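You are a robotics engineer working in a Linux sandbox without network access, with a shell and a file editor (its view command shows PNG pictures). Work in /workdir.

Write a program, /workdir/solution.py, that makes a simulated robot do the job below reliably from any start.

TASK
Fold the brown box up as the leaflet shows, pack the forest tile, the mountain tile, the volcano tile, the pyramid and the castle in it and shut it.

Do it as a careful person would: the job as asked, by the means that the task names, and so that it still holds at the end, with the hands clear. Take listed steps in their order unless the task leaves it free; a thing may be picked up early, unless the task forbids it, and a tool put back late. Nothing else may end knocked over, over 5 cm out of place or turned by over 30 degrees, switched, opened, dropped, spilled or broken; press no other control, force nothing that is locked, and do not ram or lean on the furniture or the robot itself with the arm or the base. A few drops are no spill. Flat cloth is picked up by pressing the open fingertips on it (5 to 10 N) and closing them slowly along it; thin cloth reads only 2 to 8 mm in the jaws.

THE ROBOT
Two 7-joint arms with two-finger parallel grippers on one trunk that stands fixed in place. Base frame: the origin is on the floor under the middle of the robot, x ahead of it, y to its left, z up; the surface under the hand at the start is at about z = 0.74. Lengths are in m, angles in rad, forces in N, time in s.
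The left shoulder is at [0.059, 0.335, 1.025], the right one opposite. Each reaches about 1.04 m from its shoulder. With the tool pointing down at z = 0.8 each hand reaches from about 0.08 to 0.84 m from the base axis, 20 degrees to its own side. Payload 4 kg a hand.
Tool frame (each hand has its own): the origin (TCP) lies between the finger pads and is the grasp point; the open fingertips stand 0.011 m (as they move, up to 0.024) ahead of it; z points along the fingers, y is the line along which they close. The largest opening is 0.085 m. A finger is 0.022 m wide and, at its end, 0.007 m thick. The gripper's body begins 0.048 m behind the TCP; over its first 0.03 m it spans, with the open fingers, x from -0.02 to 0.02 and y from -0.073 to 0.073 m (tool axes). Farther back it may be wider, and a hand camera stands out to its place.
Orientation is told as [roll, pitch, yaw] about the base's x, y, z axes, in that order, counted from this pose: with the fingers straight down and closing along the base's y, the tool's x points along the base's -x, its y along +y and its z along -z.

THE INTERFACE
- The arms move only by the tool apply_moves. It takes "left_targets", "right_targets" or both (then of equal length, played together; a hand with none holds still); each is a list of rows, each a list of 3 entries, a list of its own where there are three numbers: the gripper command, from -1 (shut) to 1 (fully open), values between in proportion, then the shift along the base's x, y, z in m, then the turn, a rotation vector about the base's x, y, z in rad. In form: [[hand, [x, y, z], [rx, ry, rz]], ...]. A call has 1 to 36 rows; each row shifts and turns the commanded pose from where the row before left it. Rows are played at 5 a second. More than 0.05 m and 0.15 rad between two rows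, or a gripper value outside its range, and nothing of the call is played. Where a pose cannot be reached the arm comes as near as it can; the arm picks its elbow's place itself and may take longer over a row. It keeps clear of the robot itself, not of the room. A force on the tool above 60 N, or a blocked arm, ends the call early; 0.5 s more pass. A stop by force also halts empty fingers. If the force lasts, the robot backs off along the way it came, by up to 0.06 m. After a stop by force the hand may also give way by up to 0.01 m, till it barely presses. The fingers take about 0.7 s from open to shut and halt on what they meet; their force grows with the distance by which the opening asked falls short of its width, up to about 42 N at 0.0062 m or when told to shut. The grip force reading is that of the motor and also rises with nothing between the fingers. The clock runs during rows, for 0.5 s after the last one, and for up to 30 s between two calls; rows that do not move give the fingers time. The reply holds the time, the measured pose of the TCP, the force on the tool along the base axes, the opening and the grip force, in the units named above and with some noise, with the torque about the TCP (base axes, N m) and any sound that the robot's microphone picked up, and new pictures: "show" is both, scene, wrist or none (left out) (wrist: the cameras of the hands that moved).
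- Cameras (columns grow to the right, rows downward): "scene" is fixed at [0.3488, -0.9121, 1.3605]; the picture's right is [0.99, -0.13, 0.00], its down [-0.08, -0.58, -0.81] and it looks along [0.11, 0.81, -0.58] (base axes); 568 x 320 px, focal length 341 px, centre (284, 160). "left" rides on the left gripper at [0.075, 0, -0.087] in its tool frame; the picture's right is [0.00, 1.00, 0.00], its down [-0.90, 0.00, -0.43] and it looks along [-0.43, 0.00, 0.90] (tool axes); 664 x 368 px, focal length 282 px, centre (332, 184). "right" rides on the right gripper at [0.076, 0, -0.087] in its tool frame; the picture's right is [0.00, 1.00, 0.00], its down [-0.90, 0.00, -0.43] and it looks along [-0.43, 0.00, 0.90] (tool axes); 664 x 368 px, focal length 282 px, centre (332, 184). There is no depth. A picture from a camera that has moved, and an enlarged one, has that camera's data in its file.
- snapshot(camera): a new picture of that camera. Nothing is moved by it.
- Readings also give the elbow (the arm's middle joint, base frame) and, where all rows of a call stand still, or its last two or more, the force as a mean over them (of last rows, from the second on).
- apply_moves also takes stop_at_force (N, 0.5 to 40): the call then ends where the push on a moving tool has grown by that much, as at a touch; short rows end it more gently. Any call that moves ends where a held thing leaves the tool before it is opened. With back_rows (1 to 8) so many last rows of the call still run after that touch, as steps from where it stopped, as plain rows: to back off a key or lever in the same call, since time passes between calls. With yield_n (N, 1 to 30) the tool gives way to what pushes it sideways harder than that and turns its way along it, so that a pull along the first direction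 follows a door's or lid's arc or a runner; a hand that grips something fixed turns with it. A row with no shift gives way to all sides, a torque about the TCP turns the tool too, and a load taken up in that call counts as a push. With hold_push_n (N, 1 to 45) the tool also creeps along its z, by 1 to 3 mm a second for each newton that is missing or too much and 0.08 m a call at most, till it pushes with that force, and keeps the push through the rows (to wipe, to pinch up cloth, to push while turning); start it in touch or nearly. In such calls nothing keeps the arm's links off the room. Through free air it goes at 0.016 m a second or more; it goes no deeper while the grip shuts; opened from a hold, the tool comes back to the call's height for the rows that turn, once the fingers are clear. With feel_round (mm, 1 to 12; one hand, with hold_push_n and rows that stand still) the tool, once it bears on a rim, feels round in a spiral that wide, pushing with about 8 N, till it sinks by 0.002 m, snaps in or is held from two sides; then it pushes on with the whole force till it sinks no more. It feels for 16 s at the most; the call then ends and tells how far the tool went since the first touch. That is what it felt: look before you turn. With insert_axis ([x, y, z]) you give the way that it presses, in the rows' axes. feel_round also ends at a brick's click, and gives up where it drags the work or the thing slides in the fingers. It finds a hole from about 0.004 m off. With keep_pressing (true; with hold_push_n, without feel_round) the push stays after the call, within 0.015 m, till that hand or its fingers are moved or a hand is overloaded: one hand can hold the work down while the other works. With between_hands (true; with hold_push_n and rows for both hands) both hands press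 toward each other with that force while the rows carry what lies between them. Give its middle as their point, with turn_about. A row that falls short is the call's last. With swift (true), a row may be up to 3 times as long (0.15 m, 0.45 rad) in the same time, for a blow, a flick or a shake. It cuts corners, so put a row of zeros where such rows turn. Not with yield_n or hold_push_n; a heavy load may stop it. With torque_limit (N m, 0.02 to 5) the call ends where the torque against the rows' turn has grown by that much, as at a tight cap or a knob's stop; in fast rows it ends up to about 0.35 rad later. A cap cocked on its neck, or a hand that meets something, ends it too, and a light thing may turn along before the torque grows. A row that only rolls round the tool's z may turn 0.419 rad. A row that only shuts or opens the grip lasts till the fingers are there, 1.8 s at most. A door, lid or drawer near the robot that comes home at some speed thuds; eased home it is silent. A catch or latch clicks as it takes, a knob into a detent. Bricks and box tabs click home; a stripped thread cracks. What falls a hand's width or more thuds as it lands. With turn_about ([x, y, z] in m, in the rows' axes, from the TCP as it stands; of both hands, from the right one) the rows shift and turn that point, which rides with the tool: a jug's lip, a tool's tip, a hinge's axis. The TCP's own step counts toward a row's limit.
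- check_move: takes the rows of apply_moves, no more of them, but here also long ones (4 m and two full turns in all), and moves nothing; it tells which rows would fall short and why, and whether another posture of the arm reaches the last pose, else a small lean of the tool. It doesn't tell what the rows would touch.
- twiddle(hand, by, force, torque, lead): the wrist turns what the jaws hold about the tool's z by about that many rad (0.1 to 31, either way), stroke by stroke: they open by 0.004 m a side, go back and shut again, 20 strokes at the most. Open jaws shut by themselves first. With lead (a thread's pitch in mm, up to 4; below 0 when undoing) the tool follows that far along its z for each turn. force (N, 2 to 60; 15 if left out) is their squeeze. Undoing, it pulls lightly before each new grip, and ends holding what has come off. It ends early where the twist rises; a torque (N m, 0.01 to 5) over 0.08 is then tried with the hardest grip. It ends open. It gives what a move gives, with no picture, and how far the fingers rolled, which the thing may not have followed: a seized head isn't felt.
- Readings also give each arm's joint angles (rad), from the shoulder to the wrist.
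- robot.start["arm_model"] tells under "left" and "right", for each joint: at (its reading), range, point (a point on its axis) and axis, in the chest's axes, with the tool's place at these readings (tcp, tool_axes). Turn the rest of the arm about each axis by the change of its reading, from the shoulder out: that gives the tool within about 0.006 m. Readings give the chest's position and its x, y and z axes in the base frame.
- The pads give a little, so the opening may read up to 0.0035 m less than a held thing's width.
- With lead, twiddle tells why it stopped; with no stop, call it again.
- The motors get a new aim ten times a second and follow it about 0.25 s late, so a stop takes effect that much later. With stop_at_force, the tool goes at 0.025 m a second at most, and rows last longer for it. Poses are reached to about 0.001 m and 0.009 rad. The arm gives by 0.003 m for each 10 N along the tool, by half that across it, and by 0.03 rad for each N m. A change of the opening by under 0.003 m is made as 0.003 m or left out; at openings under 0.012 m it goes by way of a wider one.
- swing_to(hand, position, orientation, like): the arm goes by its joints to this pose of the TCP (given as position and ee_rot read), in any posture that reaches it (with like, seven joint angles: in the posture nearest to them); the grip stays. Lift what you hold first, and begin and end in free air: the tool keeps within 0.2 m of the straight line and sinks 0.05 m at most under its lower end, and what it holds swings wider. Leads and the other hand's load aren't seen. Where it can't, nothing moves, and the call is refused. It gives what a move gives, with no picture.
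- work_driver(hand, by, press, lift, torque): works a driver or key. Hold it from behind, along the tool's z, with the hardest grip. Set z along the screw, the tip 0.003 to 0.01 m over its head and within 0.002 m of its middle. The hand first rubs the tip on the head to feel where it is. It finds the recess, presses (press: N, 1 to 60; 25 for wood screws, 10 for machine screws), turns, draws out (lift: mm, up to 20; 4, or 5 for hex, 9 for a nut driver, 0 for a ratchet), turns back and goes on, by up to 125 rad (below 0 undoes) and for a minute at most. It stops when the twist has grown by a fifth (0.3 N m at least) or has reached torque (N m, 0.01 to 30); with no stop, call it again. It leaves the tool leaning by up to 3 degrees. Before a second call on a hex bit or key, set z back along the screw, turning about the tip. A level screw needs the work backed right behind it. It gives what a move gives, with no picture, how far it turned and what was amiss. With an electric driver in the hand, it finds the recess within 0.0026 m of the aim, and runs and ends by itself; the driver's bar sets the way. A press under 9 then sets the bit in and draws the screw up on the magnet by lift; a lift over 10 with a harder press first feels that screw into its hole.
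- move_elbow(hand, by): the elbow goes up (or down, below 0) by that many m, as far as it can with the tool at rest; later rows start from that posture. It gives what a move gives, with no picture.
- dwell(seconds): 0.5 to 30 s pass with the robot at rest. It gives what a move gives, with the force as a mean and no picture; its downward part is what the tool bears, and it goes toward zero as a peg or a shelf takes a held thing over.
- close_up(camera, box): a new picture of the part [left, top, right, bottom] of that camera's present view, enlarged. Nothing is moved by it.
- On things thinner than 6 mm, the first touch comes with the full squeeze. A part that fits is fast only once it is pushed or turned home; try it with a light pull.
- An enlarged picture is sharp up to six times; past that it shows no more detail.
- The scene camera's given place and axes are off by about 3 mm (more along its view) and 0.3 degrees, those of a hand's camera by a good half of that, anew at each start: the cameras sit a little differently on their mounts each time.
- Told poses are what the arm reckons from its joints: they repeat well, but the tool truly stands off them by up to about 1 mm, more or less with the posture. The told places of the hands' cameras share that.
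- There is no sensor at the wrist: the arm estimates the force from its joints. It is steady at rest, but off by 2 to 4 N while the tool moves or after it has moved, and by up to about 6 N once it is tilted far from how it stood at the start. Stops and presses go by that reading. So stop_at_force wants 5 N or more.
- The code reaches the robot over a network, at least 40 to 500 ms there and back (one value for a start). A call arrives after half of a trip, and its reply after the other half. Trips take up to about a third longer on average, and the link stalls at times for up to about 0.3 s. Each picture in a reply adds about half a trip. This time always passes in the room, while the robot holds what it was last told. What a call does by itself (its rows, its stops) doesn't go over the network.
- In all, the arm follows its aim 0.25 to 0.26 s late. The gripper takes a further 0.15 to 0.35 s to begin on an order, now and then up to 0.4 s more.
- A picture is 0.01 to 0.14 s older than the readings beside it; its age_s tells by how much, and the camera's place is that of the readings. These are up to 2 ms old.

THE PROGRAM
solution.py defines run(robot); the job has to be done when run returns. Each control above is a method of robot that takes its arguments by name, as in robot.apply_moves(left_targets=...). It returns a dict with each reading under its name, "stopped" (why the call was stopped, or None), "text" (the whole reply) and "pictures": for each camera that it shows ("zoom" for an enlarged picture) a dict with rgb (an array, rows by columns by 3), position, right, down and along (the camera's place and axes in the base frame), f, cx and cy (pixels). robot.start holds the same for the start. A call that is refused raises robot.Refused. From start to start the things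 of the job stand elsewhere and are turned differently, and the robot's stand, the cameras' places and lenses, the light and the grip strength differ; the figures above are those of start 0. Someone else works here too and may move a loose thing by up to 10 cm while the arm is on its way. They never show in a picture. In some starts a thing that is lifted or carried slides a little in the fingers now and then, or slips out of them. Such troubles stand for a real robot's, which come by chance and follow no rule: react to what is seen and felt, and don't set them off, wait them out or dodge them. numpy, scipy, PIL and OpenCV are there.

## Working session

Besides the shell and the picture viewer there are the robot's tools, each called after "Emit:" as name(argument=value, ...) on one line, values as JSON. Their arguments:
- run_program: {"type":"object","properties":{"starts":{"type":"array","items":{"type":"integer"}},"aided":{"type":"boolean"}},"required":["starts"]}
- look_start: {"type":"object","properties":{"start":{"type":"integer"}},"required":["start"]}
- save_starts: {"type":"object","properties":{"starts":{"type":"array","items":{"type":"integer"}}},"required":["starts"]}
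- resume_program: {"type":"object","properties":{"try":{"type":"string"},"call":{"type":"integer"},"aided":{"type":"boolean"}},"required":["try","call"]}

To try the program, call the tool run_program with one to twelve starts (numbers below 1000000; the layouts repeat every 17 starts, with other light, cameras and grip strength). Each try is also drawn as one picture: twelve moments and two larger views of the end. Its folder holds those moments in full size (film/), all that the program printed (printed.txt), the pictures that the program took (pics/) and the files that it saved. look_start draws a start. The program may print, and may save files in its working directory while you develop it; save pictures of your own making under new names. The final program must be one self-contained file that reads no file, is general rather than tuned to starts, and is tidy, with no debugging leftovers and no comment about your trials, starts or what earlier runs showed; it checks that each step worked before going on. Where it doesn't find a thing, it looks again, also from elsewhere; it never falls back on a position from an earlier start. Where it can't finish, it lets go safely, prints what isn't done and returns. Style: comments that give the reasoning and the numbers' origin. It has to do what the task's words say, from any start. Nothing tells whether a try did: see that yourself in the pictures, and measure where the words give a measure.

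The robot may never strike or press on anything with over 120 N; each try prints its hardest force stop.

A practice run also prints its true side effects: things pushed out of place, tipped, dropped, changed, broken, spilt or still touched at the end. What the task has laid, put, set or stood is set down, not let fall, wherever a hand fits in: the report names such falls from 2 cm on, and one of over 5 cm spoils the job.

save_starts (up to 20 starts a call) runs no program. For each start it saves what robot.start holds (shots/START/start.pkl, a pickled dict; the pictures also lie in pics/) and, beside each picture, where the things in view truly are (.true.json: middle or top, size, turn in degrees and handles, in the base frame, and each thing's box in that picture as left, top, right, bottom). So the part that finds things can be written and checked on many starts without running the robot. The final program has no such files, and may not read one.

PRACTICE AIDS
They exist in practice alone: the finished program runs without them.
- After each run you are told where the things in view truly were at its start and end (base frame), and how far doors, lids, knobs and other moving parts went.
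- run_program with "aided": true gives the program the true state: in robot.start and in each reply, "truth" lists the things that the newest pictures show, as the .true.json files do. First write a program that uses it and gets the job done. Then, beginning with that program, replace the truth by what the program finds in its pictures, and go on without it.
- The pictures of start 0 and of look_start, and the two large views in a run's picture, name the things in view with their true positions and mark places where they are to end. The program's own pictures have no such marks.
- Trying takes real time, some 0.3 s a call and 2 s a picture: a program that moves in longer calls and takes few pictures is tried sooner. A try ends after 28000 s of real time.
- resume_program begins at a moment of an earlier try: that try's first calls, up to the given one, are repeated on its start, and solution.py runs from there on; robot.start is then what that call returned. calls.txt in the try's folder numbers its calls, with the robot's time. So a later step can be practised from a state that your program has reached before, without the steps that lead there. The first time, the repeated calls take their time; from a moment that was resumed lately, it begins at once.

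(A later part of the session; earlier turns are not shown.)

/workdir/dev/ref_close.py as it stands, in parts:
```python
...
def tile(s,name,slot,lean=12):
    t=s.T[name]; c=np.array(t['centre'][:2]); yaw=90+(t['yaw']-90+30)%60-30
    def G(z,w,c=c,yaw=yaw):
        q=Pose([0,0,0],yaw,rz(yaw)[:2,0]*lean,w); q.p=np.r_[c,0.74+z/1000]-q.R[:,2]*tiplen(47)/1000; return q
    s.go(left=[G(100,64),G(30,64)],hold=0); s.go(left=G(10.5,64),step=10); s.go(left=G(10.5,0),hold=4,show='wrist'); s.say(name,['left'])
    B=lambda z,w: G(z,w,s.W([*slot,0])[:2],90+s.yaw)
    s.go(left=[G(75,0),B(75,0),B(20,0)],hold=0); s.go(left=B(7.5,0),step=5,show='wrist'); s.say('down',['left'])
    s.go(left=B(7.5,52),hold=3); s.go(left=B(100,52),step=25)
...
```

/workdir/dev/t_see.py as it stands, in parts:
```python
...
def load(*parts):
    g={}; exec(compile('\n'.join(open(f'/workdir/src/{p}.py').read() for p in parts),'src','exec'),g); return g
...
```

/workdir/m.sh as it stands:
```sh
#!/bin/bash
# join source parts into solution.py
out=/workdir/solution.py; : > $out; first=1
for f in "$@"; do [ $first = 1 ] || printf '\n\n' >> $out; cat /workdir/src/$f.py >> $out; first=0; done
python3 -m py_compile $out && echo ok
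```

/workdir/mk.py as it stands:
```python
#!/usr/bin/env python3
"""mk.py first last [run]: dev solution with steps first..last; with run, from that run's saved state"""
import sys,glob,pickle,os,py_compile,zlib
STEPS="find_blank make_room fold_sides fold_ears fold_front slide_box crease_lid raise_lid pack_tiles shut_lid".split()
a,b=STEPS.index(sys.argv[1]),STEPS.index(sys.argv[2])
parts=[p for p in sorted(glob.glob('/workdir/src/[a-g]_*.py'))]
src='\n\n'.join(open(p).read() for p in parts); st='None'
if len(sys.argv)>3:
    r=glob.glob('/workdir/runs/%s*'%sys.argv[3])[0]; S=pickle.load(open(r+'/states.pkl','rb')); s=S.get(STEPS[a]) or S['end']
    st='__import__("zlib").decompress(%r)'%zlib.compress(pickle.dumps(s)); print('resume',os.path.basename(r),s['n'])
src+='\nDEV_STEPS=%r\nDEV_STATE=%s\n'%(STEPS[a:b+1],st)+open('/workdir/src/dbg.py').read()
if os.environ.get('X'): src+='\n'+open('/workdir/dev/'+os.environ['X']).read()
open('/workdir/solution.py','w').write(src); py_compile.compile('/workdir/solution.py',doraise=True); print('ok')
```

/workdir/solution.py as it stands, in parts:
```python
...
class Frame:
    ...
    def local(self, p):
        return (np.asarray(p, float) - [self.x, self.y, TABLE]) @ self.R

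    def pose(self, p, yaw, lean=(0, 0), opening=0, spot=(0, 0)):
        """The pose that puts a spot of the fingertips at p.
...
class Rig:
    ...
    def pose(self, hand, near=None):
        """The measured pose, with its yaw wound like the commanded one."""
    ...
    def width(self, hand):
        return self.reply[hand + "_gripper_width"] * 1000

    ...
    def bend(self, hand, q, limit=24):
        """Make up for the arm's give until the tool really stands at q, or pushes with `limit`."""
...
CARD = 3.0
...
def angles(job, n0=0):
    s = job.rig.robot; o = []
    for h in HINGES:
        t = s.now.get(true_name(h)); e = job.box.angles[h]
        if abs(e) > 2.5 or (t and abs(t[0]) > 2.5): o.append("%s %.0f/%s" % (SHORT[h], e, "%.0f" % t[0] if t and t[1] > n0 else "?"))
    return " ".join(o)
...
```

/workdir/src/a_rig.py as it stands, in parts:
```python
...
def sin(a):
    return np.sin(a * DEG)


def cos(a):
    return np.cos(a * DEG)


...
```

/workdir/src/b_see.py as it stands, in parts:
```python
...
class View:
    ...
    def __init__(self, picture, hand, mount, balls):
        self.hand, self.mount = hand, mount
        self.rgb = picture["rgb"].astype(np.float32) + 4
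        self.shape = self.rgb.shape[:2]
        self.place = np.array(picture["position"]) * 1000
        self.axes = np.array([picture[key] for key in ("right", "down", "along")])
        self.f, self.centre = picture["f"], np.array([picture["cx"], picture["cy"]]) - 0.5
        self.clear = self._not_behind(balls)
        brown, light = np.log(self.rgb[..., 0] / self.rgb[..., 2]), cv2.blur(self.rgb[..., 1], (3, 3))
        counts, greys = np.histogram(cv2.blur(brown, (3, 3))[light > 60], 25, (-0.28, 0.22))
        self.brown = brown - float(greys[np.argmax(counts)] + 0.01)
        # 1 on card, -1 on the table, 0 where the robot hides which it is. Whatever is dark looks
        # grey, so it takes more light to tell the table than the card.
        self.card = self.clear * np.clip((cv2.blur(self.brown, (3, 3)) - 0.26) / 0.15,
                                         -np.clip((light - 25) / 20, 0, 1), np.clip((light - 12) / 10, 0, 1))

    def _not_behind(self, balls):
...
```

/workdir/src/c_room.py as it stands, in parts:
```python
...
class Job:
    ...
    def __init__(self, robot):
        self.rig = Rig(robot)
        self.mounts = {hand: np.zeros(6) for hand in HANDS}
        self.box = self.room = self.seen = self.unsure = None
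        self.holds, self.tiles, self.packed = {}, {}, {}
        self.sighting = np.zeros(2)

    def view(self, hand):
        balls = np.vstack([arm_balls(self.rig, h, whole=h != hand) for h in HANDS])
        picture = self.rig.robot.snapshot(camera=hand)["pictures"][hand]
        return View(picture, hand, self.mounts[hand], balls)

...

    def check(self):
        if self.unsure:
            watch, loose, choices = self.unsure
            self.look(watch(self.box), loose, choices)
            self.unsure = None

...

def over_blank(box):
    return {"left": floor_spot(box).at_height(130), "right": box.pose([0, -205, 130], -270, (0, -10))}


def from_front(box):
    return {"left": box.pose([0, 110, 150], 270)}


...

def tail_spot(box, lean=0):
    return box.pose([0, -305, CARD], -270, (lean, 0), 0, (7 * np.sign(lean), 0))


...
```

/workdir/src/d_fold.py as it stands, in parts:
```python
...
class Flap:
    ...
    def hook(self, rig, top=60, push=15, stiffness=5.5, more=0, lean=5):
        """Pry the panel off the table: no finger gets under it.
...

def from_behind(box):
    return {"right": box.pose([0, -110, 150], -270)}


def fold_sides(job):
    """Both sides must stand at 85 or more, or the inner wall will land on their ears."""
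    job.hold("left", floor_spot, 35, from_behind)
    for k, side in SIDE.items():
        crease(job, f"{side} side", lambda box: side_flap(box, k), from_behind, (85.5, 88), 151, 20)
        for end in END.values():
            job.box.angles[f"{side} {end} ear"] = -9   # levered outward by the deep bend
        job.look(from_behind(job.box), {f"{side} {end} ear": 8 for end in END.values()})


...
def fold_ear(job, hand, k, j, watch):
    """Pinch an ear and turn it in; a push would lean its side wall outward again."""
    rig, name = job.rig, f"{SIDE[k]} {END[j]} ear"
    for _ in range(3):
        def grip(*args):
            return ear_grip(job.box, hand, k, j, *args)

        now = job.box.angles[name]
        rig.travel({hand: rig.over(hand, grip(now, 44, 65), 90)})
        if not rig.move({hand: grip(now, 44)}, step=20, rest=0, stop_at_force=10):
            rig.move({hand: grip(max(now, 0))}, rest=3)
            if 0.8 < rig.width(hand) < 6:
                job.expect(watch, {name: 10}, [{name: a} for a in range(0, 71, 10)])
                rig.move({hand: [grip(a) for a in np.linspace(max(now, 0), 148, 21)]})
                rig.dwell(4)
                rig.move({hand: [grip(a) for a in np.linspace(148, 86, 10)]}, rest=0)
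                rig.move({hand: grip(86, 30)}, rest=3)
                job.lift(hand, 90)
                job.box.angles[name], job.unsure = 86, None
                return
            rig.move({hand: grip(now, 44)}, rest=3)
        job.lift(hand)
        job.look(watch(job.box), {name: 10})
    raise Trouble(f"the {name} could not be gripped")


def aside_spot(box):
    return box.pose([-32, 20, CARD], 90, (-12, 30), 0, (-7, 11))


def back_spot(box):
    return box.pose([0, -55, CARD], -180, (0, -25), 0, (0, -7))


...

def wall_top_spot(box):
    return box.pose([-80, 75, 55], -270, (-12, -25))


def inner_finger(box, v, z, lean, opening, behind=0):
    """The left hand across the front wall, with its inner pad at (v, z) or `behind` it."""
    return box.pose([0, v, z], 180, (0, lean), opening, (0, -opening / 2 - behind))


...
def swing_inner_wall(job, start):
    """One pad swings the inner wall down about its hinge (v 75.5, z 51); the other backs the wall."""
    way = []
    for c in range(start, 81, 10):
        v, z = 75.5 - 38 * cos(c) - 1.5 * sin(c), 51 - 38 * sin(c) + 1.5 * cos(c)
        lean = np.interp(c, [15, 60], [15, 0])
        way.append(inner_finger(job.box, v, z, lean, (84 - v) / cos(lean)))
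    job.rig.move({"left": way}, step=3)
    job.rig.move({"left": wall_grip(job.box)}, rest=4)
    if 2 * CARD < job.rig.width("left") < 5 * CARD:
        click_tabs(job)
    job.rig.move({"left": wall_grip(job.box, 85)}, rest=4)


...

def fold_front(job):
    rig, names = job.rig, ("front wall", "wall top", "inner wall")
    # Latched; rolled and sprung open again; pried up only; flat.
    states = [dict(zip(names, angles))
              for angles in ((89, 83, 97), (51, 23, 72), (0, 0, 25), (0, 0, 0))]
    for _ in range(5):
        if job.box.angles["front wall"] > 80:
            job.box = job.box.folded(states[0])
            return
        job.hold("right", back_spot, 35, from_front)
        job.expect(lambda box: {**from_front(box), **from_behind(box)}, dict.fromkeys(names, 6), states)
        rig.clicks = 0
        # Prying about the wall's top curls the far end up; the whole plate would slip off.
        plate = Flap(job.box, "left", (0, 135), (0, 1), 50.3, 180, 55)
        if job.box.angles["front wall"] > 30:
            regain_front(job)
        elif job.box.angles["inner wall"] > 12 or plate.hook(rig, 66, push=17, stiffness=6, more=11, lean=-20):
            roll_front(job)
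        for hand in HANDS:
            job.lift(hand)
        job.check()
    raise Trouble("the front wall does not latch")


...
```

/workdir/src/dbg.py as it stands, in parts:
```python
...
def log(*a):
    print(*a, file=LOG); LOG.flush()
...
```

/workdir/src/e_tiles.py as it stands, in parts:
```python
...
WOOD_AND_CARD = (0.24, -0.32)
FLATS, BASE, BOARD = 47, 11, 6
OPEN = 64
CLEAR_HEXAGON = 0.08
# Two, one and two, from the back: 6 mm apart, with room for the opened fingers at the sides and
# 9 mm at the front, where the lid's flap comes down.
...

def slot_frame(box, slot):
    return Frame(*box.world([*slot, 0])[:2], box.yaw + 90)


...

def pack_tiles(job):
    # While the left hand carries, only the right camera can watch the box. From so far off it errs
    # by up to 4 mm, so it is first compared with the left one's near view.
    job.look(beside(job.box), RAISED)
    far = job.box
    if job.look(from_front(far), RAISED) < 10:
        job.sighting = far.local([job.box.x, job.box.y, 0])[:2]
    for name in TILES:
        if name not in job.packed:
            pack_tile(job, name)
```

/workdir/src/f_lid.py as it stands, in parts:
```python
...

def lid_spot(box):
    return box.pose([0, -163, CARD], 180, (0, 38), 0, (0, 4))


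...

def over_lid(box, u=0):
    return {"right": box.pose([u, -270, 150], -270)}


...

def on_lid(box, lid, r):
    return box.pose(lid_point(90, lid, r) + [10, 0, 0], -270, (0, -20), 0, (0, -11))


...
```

```bash
cd /workdir; python3 - <<'E'
def sub(p,*pairs):
    s=open(p).read()
    for a,b in pairs:
        assert s.count(a)==1,(p,a,s.count(a)); s=s.replace(a,b)
    open(p,'w').write(s)
def doc(head,text): return (head+"\n",head+'\n    """'+text+'"""\n')
sub('src/c_room.py',
 doc("def over_blank(box):","Both cameras over the blank, one on each end."),
 doc("def from_front(box):","The left camera over the front wall, looking back along the box."),
 doc("def tail_spot(box, lean=0):","The right hand on the lid's flap, at the blank's back end."),
 ('''        self.box = self.room = self.seen = self.unsure = None
        self.holds, self.tiles, self.packed = {}, {}, {}
        self.sighting = np.zeros(2)
''','''        self.box = self.room = None
        self.seen = None                # the last views of the box, and how well it fitted them
        self.unsure = None              # how to look at what has been bent and not seen since
        self.holds = {}                 # hand: the spot on which it holds the card down
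        self.tiles = {}                 # name: where the tile was last seen
        self.packed = {}                # name: the tile's slot
        self.sighting = np.zeros(2)     # where the left camera sees the box, from the right one's
'''),
 ('''    def check(self):
''','''    def check(self):
        """See what came of the last bend."""
'''))
sub('src/d_fold.py',
 doc("def from_behind(box):","The right camera over the back wall, looking forward along the box."),
 doc("def aside_spot(box):","The left hand on the floor, clear of the right one at the far front ear."),
 doc("def back_spot(box):","The right hand on the back of the floor, leaning out of the left hand's way."),
 doc("def wall_top_spot(box):","The right hand on the near end of the wall's top, leaning away from the left one."),
 doc("def fold_front(job):","Roll the front wall over the ears until the pictures show that it stays up: it is latched."),
 ('''    """Pinch an ear and turn it in; a push would lean its side wall outward again."""''',
  '''    """Pinch an ear and turn it in; a push would lean its side wall outward again.

    Held at 148 degrees for 4 s, it comes back to 86. The opening tells that it is in the jaws.
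    """'''),
 ('''    """Both sides must stand at 85 or more, or the inner wall will land on their ears."""''',
  '''    """Both sides must stand at 85 or more, or the inner wall will land on their ears.

    Their ears meet the floor before 150 degrees, so the rest has to come from holding them there.
    """'''),
 ('''    if 2 * CARD < job.rig.width("left") < 5 * CARD:
''','''    if 2 * CARD < job.rig.width("left") < 5 * CARD:     # wall, ear and inner wall
'''))
sub('src/f_lid.py',
 doc("def lid_spot(box):","The left hand on the flat lid, leaning forward to leave the wings and the flap free."),
 doc("def over_lid(box, u=0):","The right camera over the flat lid."),
 doc("def on_lid(box, lid, r):","The shut right hand on top of the lid, r from its hinge, with the back wall upright."))
sub('src/e_tiles.py',
 ('''FLATS, BASE, BOARD = 47, 11, 6
OPEN = 64
CLEAR_HEXAGON = 0.08
''','''FLATS, BASE, BOARD = 47, 11, 6
OPEN = 64               # 8 mm to spare on each side, and still narrow enough to fit between tiles
CLEAR_HEXAGON = 0.08    # a tile's sides score 0.09 to 0.18, anything else less
'''),
 doc("def slot_frame(box, slot):","How a tile lies in a slot: with two flats along the side walls."),
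 doc("def pack_tiles(job):","Pack the tiles in the order in which the task names them."))
E
./m.sh a_rig b_see c_room d_fold e_tiles f_lid g_main; awk '{ if (length($0)>108) print FILENAME": "FNR": "length($0)}' src/[a-g]_*.py; python3 -m pyflakes solution.py 2>&1 | head; cp solution.py /tmp/final1.py; ./mk.py find_blank shut_lid
```

```text
ok
src/b_see.py: 139: 109
src/d_fold.py: 208: 115
src/d_fold.py: 272: 111
src/f_lid.py: 50: 111
python3.13: No module named pyflakes
ok
```

Emit:
run_program(starts=[147,143,149], aided=true)

```text
start 147: the program ran to its end; ended at 790 s after 371 calls; force stops 0; side effects: none; picture: runs/078_start147/film.png
truly, at the start (base frame, m): brown box middle [0.515, -0.268, 0.741], turned -144.0 degrees; forest tile middle [0.482, 0.046, 0.756], turned -171.0 degrees; brown box inside top [0.516, -0.269, 0.743], turned -144.0 degrees; mountain tile middle [0.566, 0.059, 0.756], turned -171.0 degrees; volcano tile middle [0.65, 0.072, 0.756], turned -171.0 degrees; pyramid middle [0.509, 0.131, 0.756], turned -171.0 degrees; castle middle [0.598, 0.145, 0.756], turned -171.0 degrees; tile board middle [0.56, 0.099, 0.743], turned -81.0 degrees; brown box front wall middle [0.453, -0.182, 0.741], turned to -0.0 degrees (shut 90.0, open 0.0); brown box wall top middle [0.436, -0.159, 0.741], turned to -0.0 degrees (shut 90.0, open 0.0); brown box inner wall middle [0.42, -0.137, 0.741], turned to 0.0 degrees (shut 90.0, open 0.0); brown box right side middle [0.417, -0.339, 0.741], turned to 0.0 degrees (shut 90.0, open 0.0); brown box left side middle [0.613, -0.197, 0.741], turned to 0.0 degrees (shut 90.0, open 0.0); brown box right front ear middle [0.354, -0.252, 0.741], turned to -0.0 degrees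 (shut 90.0, open 0.0); brown box left front ear middle [0.55, -0.11, 0.741], turned to -0.0 degrees (shut 90.0, open 0.0); brown box back wall middle [0.577, -0.354, 0.741], turned to -0.0 degrees (shut 90.0, open 0.0)
truly, at the end (base frame, m): brown box middle [0.501, -0.157, 0.741], turned -177.0 degrees; brown box inside top [0.501, -0.159, 0.743], turned -177.0 degrees; brown box wall top middle [0.497, -0.079, 0.791], turned to 89.5 degrees (shut 90.0, open 0.0); brown box lid middle [0.501, -0.162, 0.787], turned to 92.1 degrees (shut 90.0, open 0.0); brown box inner wall middle [0.497, -0.083, 0.766], turned to 89.6 degrees (shut 90.0, open 0.0); brown box front wall middle [0.496, -0.075, 0.766], turned to 89.4 degrees (shut 90.0, open 0.0); brown box back wall middle [0.506, -0.238, 0.766], turned to 90.5 degrees (shut 90.0, open 0.0); brown box lid flap middle [0.497, -0.089, 0.764], turned to 96.0 degrees (shut 90.0, open 0.0); brown box right lid wing middle [0.409, -0.165, 0.768], turned to 87.8 degrees (shut 90.0, open 0.0); brown box right side middle [0.405, -0.163, 0.766], turned to 89.5 degrees (shut 90.0, open 0.0); brown box left lid wing middle [0.594, -0.154, 0.768], turned to 87.8 degrees (shut 90.0, open 0.0); brown box left side middle [0.598, -0.151, 0.766], turned to 89.5 degrees (shut 90.0, open 0.0); brown box left front ear middle [0.564, -0.075, 0.766], turned to 89.6 degrees (shut 90.0, open 0.0); brown box right back ear middle [0.437, -0.239, 0.766], turned to 90.0 degrees (shut 90.0, open 0.0); tile board middle [0.56, 0.098, 0.743], turned -81.0 degrees; box leaflet middle [0.869, -0.16, 0.873], turned -87.0 degrees
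truly, parts that move: brown box front wall turns from 90 (shut) to 0 (open) degrees: -0 at the start, -0.2 to 90.7 on the way, 89.4 at the end; brown box wall top turns from 90 (shut) to 0 (open) degrees: -0 at the start, -0.1 to 91.2 on the way, 89.5 at the end; brown box inner wall turns from 90 (shut) to 0 (open) degrees: 0 at the start, 0 to 128.8 on the way, 89.6 at the end; brown box right side turns from 90 (shut) to 0 (open) degrees: 0 at the start, 0 to 146.7 on the way, 89.5 at the end; brown box left side turns from 90 (shut) to 0 (open) degrees: 0 at the start, 0 to 146.6 on the way, 89.5 at the end; brown box right front ear turns from 90 (shut) to 0 (open) degrees: -0 at the start, -27.9 to 147.9 on the way, 89.6 at the end; brown box left front ear turns from 90 (shut) to 0 (open) degrees: -0 at the start, -27.9 to 148.1 on the way, 89.6 at the end; brown box back wall turns from 90 (shut) to 0 (open) degrees: -0 at the start, -0.5 to 90.5 on the way, 90.5 at the end
done t=789 fw 89 wt 90 iw 90 bw 90 lid 92 flap 96 fs 90 ffe 90 fbe 90 fW 88 ns 89 nfe 90 nbe 90 nW 88

start 143: the program ran to its end; ended at 889 s after 383 calls; force stops 0; side effects: none; picture: runs/078_start143/film.png
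truly, at the start (base frame, m): brown box middle [0.572, -0.273, 0.741], turned -171.0 degrees; forest tile middle [0.789, 0.134, 0.756], turned 0.0 degrees; brown box inside top [0.572, -0.275, 0.743], turned -171.0 degrees; mountain tile middle [0.704, 0.134, 0.756], turned 0.0 degrees; volcano tile middle [0.619, 0.135, 0.756], turned 0.0 degrees; pyramid middle [0.748, 0.054, 0.756], turned 0.0 degrees; castle middle [0.658, 0.055, 0.756], turned 0.0 degrees; brown box front wall middle [0.556, -0.168, 0.741], turned to -0.0 degrees (shut 90.0, open 0.0); brown box wall top middle [0.551, -0.14, 0.741], turned to -0.0 degrees (shut 90.0, open 0.0); brown box right front ear middle [0.436, -0.185, 0.741], turned to -0.0 degrees (shut 90.0, open 0.0); brown box inner wall middle [0.547, -0.113, 0.741], turned to 0.0 degrees (shut 90.0, open 0.0); brown box right side middle [0.452, -0.291, 0.741], turned to 0.0 degrees (shut 90.0, open 0.0); brown box left front ear middle [0.675, -0.149, 0.741], turned to -0.0 degrees (shut 90.0, open 0.0); brown box left side middle [0.691, -0.255, 0.741], turned to 0.0 degrees (shut 90.0, open 0.0); brown box back wall middle [0.588, -0.378, 0.741], turned to -0.0 degrees (shut 90.0, open 0.0); brown box right back ear middle [0.468, -0.396, 0.741], turned to 0.0 degrees (shut 90.0, open 0.0)
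truly, at the end (base frame, m): brown box middle [0.557, -0.085, 0.741], turned -175.0 degrees; brown box inside top [0.557, -0.087, 0.743], turned -175.0 degrees; brown box wall top middle [0.55, -0.007, 0.79], turned to 91.1 degrees (shut 90.0, open 0.0); brown box lid middle [0.557, -0.089, 0.787], turned to 92.2 degrees (shut 90.0, open 0.0); brown box inner wall middle [0.55, -0.01, 0.766], turned to 88.1 degrees (shut 90.0, open 0.0); brown box front wall middle [0.549, -0.003, 0.766], turned to 89.4 degrees (shut 90.0, open 0.0); brown box back wall middle [0.564, -0.166, 0.766], turned to 90.5 degrees (shut 90.0, open 0.0); brown box lid flap middle [0.551, -0.017, 0.764], turned to 98.3 degrees (shut 90.0, open 0.0); brown box right lid wing middle [0.464, -0.095, 0.768], turned to 87.8 degrees (shut 90.0, open 0.0); brown box right side middle [0.46, -0.093, 0.766], turned to 89.5 degrees (shut 90.0, open 0.0); brown box left lid wing middle [0.649, -0.079, 0.768], turned to 87.8 degrees (shut 90.0, open 0.0); brown box left side middle [0.653, -0.076, 0.766], turned to 89.5 degrees (shut 90.0, open 0.0); brown box left front ear middle [0.617, -0.001, 0.766], turned to 89.6 degrees (shut 90.0, open 0.0); tile board middle [0.704, 0.094, 0.743], turned 90.0 degrees; box leaflet middle [0.92, -0.299, 0.873], turned -98.0 degrees
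truly, parts that move: brown box front wall turns from 90 (shut) to 0 (open) degrees: -0 at the start, -0.2 to 90.6 on the way, 89.4 at the end; brown box wall top turns from 90 (shut) to 0 (open) degrees: -0 at the start, -0.1 to 92.2 on the way, 91.1 at the end; brown box right front ear turns from 90 (shut) to 0 (open) degrees: -0 at the start, -27.9 to 148.7 on the way, 89.6 at the end; brown box inner wall turns from 90 (shut) to 0 (open) degrees: 0 at the start, 0 to 130.1 on the way, 88.1 at the end; brown box right side turns from 90 (shut) to 0 (open) degrees: 0 at the start, 0 to 146.6 on the way, 89.5 at the end; brown box left front ear turns from 90 (shut) to 0 (open) degrees: -0 at the start, -24.5 to 148.3 on the way, 89.6 at the end; brown box left side turns from 90 (shut) to 0 (open) degrees: 0 at the start, 0 to 144.9 on the way, 89.5 at the end; brown box back wall turns from 90 (shut) to 0 (open) degrees: -0 at the start, -0.7 to 90.5 on the way, 90.5 at the end
done t=888 fw 89 wt 91 iw 88 bw 90 lid 92 flap 98 fs 90 ffe 90 fbe 90 fW 88 ns 89 nfe 90 nbe 90 nW 88

start 149: the program ran to its end; ended at 837 s after 378 calls; force stops 0; side effects: none; picture: runs/078_start149/film.png
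truly, at the start (base frame, m): brown box middle [0.548, -0.238, 0.741], turned 178.0 degrees; forest tile middle [0.51, 0.067, 0.756], turned 163.0 degrees; brown box inside top [0.548, -0.24, 0.743], turned 178.0 degrees; mountain tile middle [0.591, 0.042, 0.756], turned 163.0 degrees; volcano tile middle [0.672, 0.016, 0.756], turned 163.0 degrees; pyramid middle [0.571, 0.131, 0.756], turned 163.0 degrees; castle middle [0.657, 0.105, 0.756], turned 163.0 degrees; brown box right side middle [0.427, -0.234, 0.741], turned to 0.0 degrees (shut 90.0, open 0.0); brown box right front ear middle [0.431, -0.127, 0.741], turned to -0.0 degrees (shut 90.0, open 0.0); brown box front wall middle [0.552, -0.132, 0.741], turned to -0.0 degrees (shut 90.0, open 0.0); brown box right back ear middle [0.424, -0.34, 0.741], turned to 0.0 degrees (shut 90.0, open 0.0); brown box wall top middle [0.553, -0.104, 0.741], turned to -0.0 degrees (shut 90.0, open 0.0); tile board middle [0.603, 0.08, 0.743], turned -107.0 degrees; brown box inner wall middle [0.553, -0.077, 0.741], turned to -0.0 degrees (shut 90.0, open 0.0); brown box back wall middle [0.545, -0.344, 0.741], turned to -0.0 degrees (shut 90.0, open 0.0); brown box right lid wing middle [0.431, -0.445, 0.741], turned to 0.0 degrees (shut 90.0, open 0.0)
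truly, at the end (base frame, m): brown box middle [0.554, -0.127, 0.741], turned -175.0 degrees; brown box inside top [0.554, -0.128, 0.743], turned -175.0 degrees; brown box wall top middle [0.548, -0.048, 0.791], turned to 90.3 degrees (shut 90.0, open 0.0); brown box lid middle [0.554, -0.131, 0.787], turned to 92.1 degrees (shut 90.0, open 0.0); brown box inner wall middle [0.548, -0.052, 0.766], turned to 88.9 degrees (shut 90.0, open 0.0); brown box back wall middle [0.561, -0.208, 0.766], turned to 90.5 degrees (shut 90.0, open 0.0); brown box front wall middle [0.547, -0.045, 0.766], turned to 89.4 degrees (shut 90.0, open 0.0); brown box lid flap middle [0.548, -0.059, 0.764], turned to 96.9 degrees (shut 90.0, open 0.0); brown box right lid wing middle [0.462, -0.137, 0.768], turned to 87.8 degrees (shut 90.0, open 0.0); brown box right side middle [0.458, -0.135, 0.766], turned to 89.5 degrees (shut 90.0, open 0.0); brown box left lid wing middle [0.647, -0.121, 0.768], turned to 87.8 degrees (shut 90.0, open 0.0); brown box left side middle [0.65, -0.119, 0.766], turned to 89.5 degrees (shut 90.0, open 0.0); brown box left front ear middle [0.615, -0.043, 0.766], turned to 89.6 degrees (shut 90.0, open 0.0); tile board middle [0.603, 0.08, 0.743], turned -107.0 degrees; box leaflet middle [0.922, -0.179, 0.873], turned -99.0 degrees
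truly, parts that move: brown box right side turns from 90 (shut) to 0 (open) degrees: 0 at the start, 0 to 148.2 on the way, 89.5 at the end; brown box right front ear turns from 90 (shut) to 0 (open) degrees: -0 at the start, -34.8 to 147.6 on the way, 89.6 at the end; brown box front wall turns from 90 (shut) to 0 (open) degrees: -0 at the start, -0.2 to 90.6 on the way, 89.4 at the end; brown box right back ear turns from 90 (shut) to 0 (open) degrees: 0 at the start, -34.7 to 147.9 on the way, 90 at the end; brown box wall top turns from 90 (shut) to 0 (open) degrees: -0 at the start, -0.1 to 91.8 on the way, 90.3 at the end; brown box inner wall turns from 90 (shut) to 0 (open) degrees: -0 at the start, -0 to 132.5 on the way, 88.9 at the end; brown box back wall turns from 90 (shut) to 0 (open) degrees: -0 at the start, -1 to 90.5 on the way, 90.5 at the end; brown box right lid wing turns from 90 (shut) to 0 (open) degrees: 0 at the start, 0 to 97.7 on the way, 87.8 at the end
done t=836 fw 89 wt 90 iw 89 bw 90 lid 92 flap 97 fs 90 ffe 90 fbe 90 fW 88 ns 89 nfe 90 nbe 90 nW 88
```

```bash
cd /workdir
for r in runs/078*; do awk '/== pack_tiles/{f=1} f{print; n++} n>3{exit}' $r/log.txt | cut -c1-62 | tr '\n' ' ' | sed 's/  */ /g'; echo; done; cd dev; cat > t_slots.py <<'E'
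import sys,glob,pickle,re,numpy as np
for r in sorted(glob.glob('/workdir/runs/'+sys.argv[1]+'*')):
    R=pickle.load(open(r+'/views.pkl','rb')); n=int(re.findall(r'== shut_lid #(\d+)',open(r+'/log.txt').read())[0])
    T=[v for v in R if v['n']<=n+1][-1]['T']; b=T['brown box']; a=np.radians(b['yaw']-180); M=np.array([[np.cos(a),-np.sin(a)],[np.sin(a),np.cos(a)]])
    print(r[-3:],' '.join('%s %d,%d z%d'%(k[:3],*((np.array(T[k]['centre'][:2])-b['centre'][:2])*1000@M).round(),round(T[k]['centre'][2]*1000-740)) for k in('forest tile','mountain tile','volcano tile','pyramid','castle')))
E
python3 t_slots.py 078; python3 t_slots.py 077; cd ..; sed -n '139p' src/b_see.py; sed -n '208p;272p' src/d_fold.py; sed -n '50p' src/f_lid.py
```

```text
== pack_tiles #264 t=643 look #265 [ 548.9 -106.1 0.1] err [0.9 0.9 0.1] fw 91/89 look #267 [ 547.2 -106.5 0. ] err [-0.8 0.5 0. ] fw 91/ hex #269 l | for 0.19 -0,1 0 z16 | mou 0.12 0,1 0 z16 | vol 
== pack_tiles #254 t=573 look #255 [ 489.3 -174.2 0.3] err [0.3 0.8 0.3] fw 91/89 look #257 [ 490.3 -174. 0.3] err [1.3 1. 0.3] fw 91/89 hex #259 l | for 0.13 0,2 1 z16 | mou 0.12 0,2 1 z16 | vol 0 
== pack_tiles #260 t=611 look #261 [ 543.2 -145.4 0.7] err [ 0.2 0.6 -0.3] fw 90/ look #264 [ 546.1 -144.3 0.6] err [ 3.1 1.7 -0.4] fw 90/ hex #266 l | for 0.14 2,0 2 z16 | mou 0.12 2,0 2 z16 | vol 0 
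143 for 37,-48 z13 mou -38,-47 z13 vol 0,-7 z13 pyr 36,30 z13 cas -37,31 z13
147 for 38,-46 z13 mou -36,-47 z13 vol 1,-8 z13 pyr 38,33 z13 cas -37,31 z13
149 for 39,-47 z13 mou -36,-45 z13 vol 1,-5 z13 pyr 39,33 z13 cas -34,36 z13
130 for 36,-42 z13 mou -39,-42 z13 vol -1,0 z13 pyr 35,39 z13 cas -39,38 z13
131 for 37,-41 z13 mou -36,-44 z13 vol 1,-5 z13 pyr 38,34 z13 cas -35,35 z13
133 for 36,-49 z13 mou -38,-48 z13 vol 1,-9 z13 pyr 39,31 z13 cas -35,32 z13
134 for 37,-51 z13 mou -37,-50 z13 vol 0,-10 z13 pyr 38,28 z13 cas -37,30 z13
135 for 36,-44 z13 mou -37,-45 z13 vol 0,-7 z13 pyr 36,34 z13 cas -37,34 z13
                                         -np.clip((light - 25) / 20, 0, 1), np.clip((light - 12) / 10, 0, 1))
        return inner_finger(job.box, 82 - 37 * cos(tilt) + r * sin(tilt), 37 * sin(tilt) + r * cos(tilt), tilt, 42)
        elif job.box.angles["inner wall"] > 12 or plate.hook(rig, 66, push=17, stiffness=6, more=11, lean=-20):
    return {"right": box.pose([60, -90, 215], -180, (-15, -10)), "left": box.pose([-60, 70, 215], 0, (15, 10))}
```

```bash
cd /workdir; python3 - <<'E'
def sub(p,*pairs):
    s=open(p).read()
    for a,b in pairs:
        assert s.count(a)==1,(p,a,s.count(a)); s=s.replace(a,b)
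    open(p,'w').write(s)
sub('src/e_tiles.py',
('''    # While the left hand carries, only the right camera can watch the box. From so far off it errs
    # by up to 4 mm, so it is first compared with the left one's near view.
''','''    # While the left hand carries, only the right camera can watch the box. Either camera may err
    # by 4 mm, so the two are compared first, and the middle is taken.
'''),
('far.local([job.box.x, job.box.y, 0])[:2]\n','far.local([job.box.x, job.box.y, 0])[:2] / 2\n'))
sub('src/c_room.py',("# where the left camera sees the box, from the right one's","# what to add to the box's place as seen from beside it"))
sub('src/b_see.py',('''        self.card = self.clear * np.clip((cv2.blur(self.brown, (3, 3)) - 0.26) / 0.15,
                                         -np.clip((light - 25) / 20, 0, 1), np.clip((light - 12) / 10, 0, 1))
''','''        least, most = -np.clip((light - 25) / 20, 0, 1), np.clip((light - 12) / 10, 0, 1)
        self.card = self.clear * np.clip((cv2.blur(self.brown, (3, 3)) - 0.26) / 0.15, least, most)
'''))
sub('src/d_fold.py',('''        return inner_finger(job.box, 82 - 37 * cos(tilt) + r * sin(tilt), 37 * sin(tilt) + r * cos(tilt), tilt, 42)
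''','''        v, z = 82 - 37 * cos(tilt) + r * sin(tilt), 37 * sin(tilt) + r * cos(tilt)
        return inner_finger(job.box, v, z, tilt, 42)
'''),
('''        elif job.box.angles["inner wall"] > 12 or plate.hook(rig, 66, push=17, stiffness=6, more=11, lean=-20):
''','''        elif (job.box.angles["inner wall"] > 12
              or plate.hook(rig, 66, push=17, stiffness=6, more=11, lean=-20)):
'''))
sub('src/f_lid.py',('''(-15, -10)), "left": box.pose([-60''','''(-15, -10)),
            "left": box.pose([-60'''))
E
./m.sh a_rig b_see c_room d_fold e_tiles f_lid g_main; cp solution.py /tmp/final1.py; wc -l solution.py; grep -nE "open\(|pickle|truth|import os" solution.py
```

```text
ok
1735 solution.py
```

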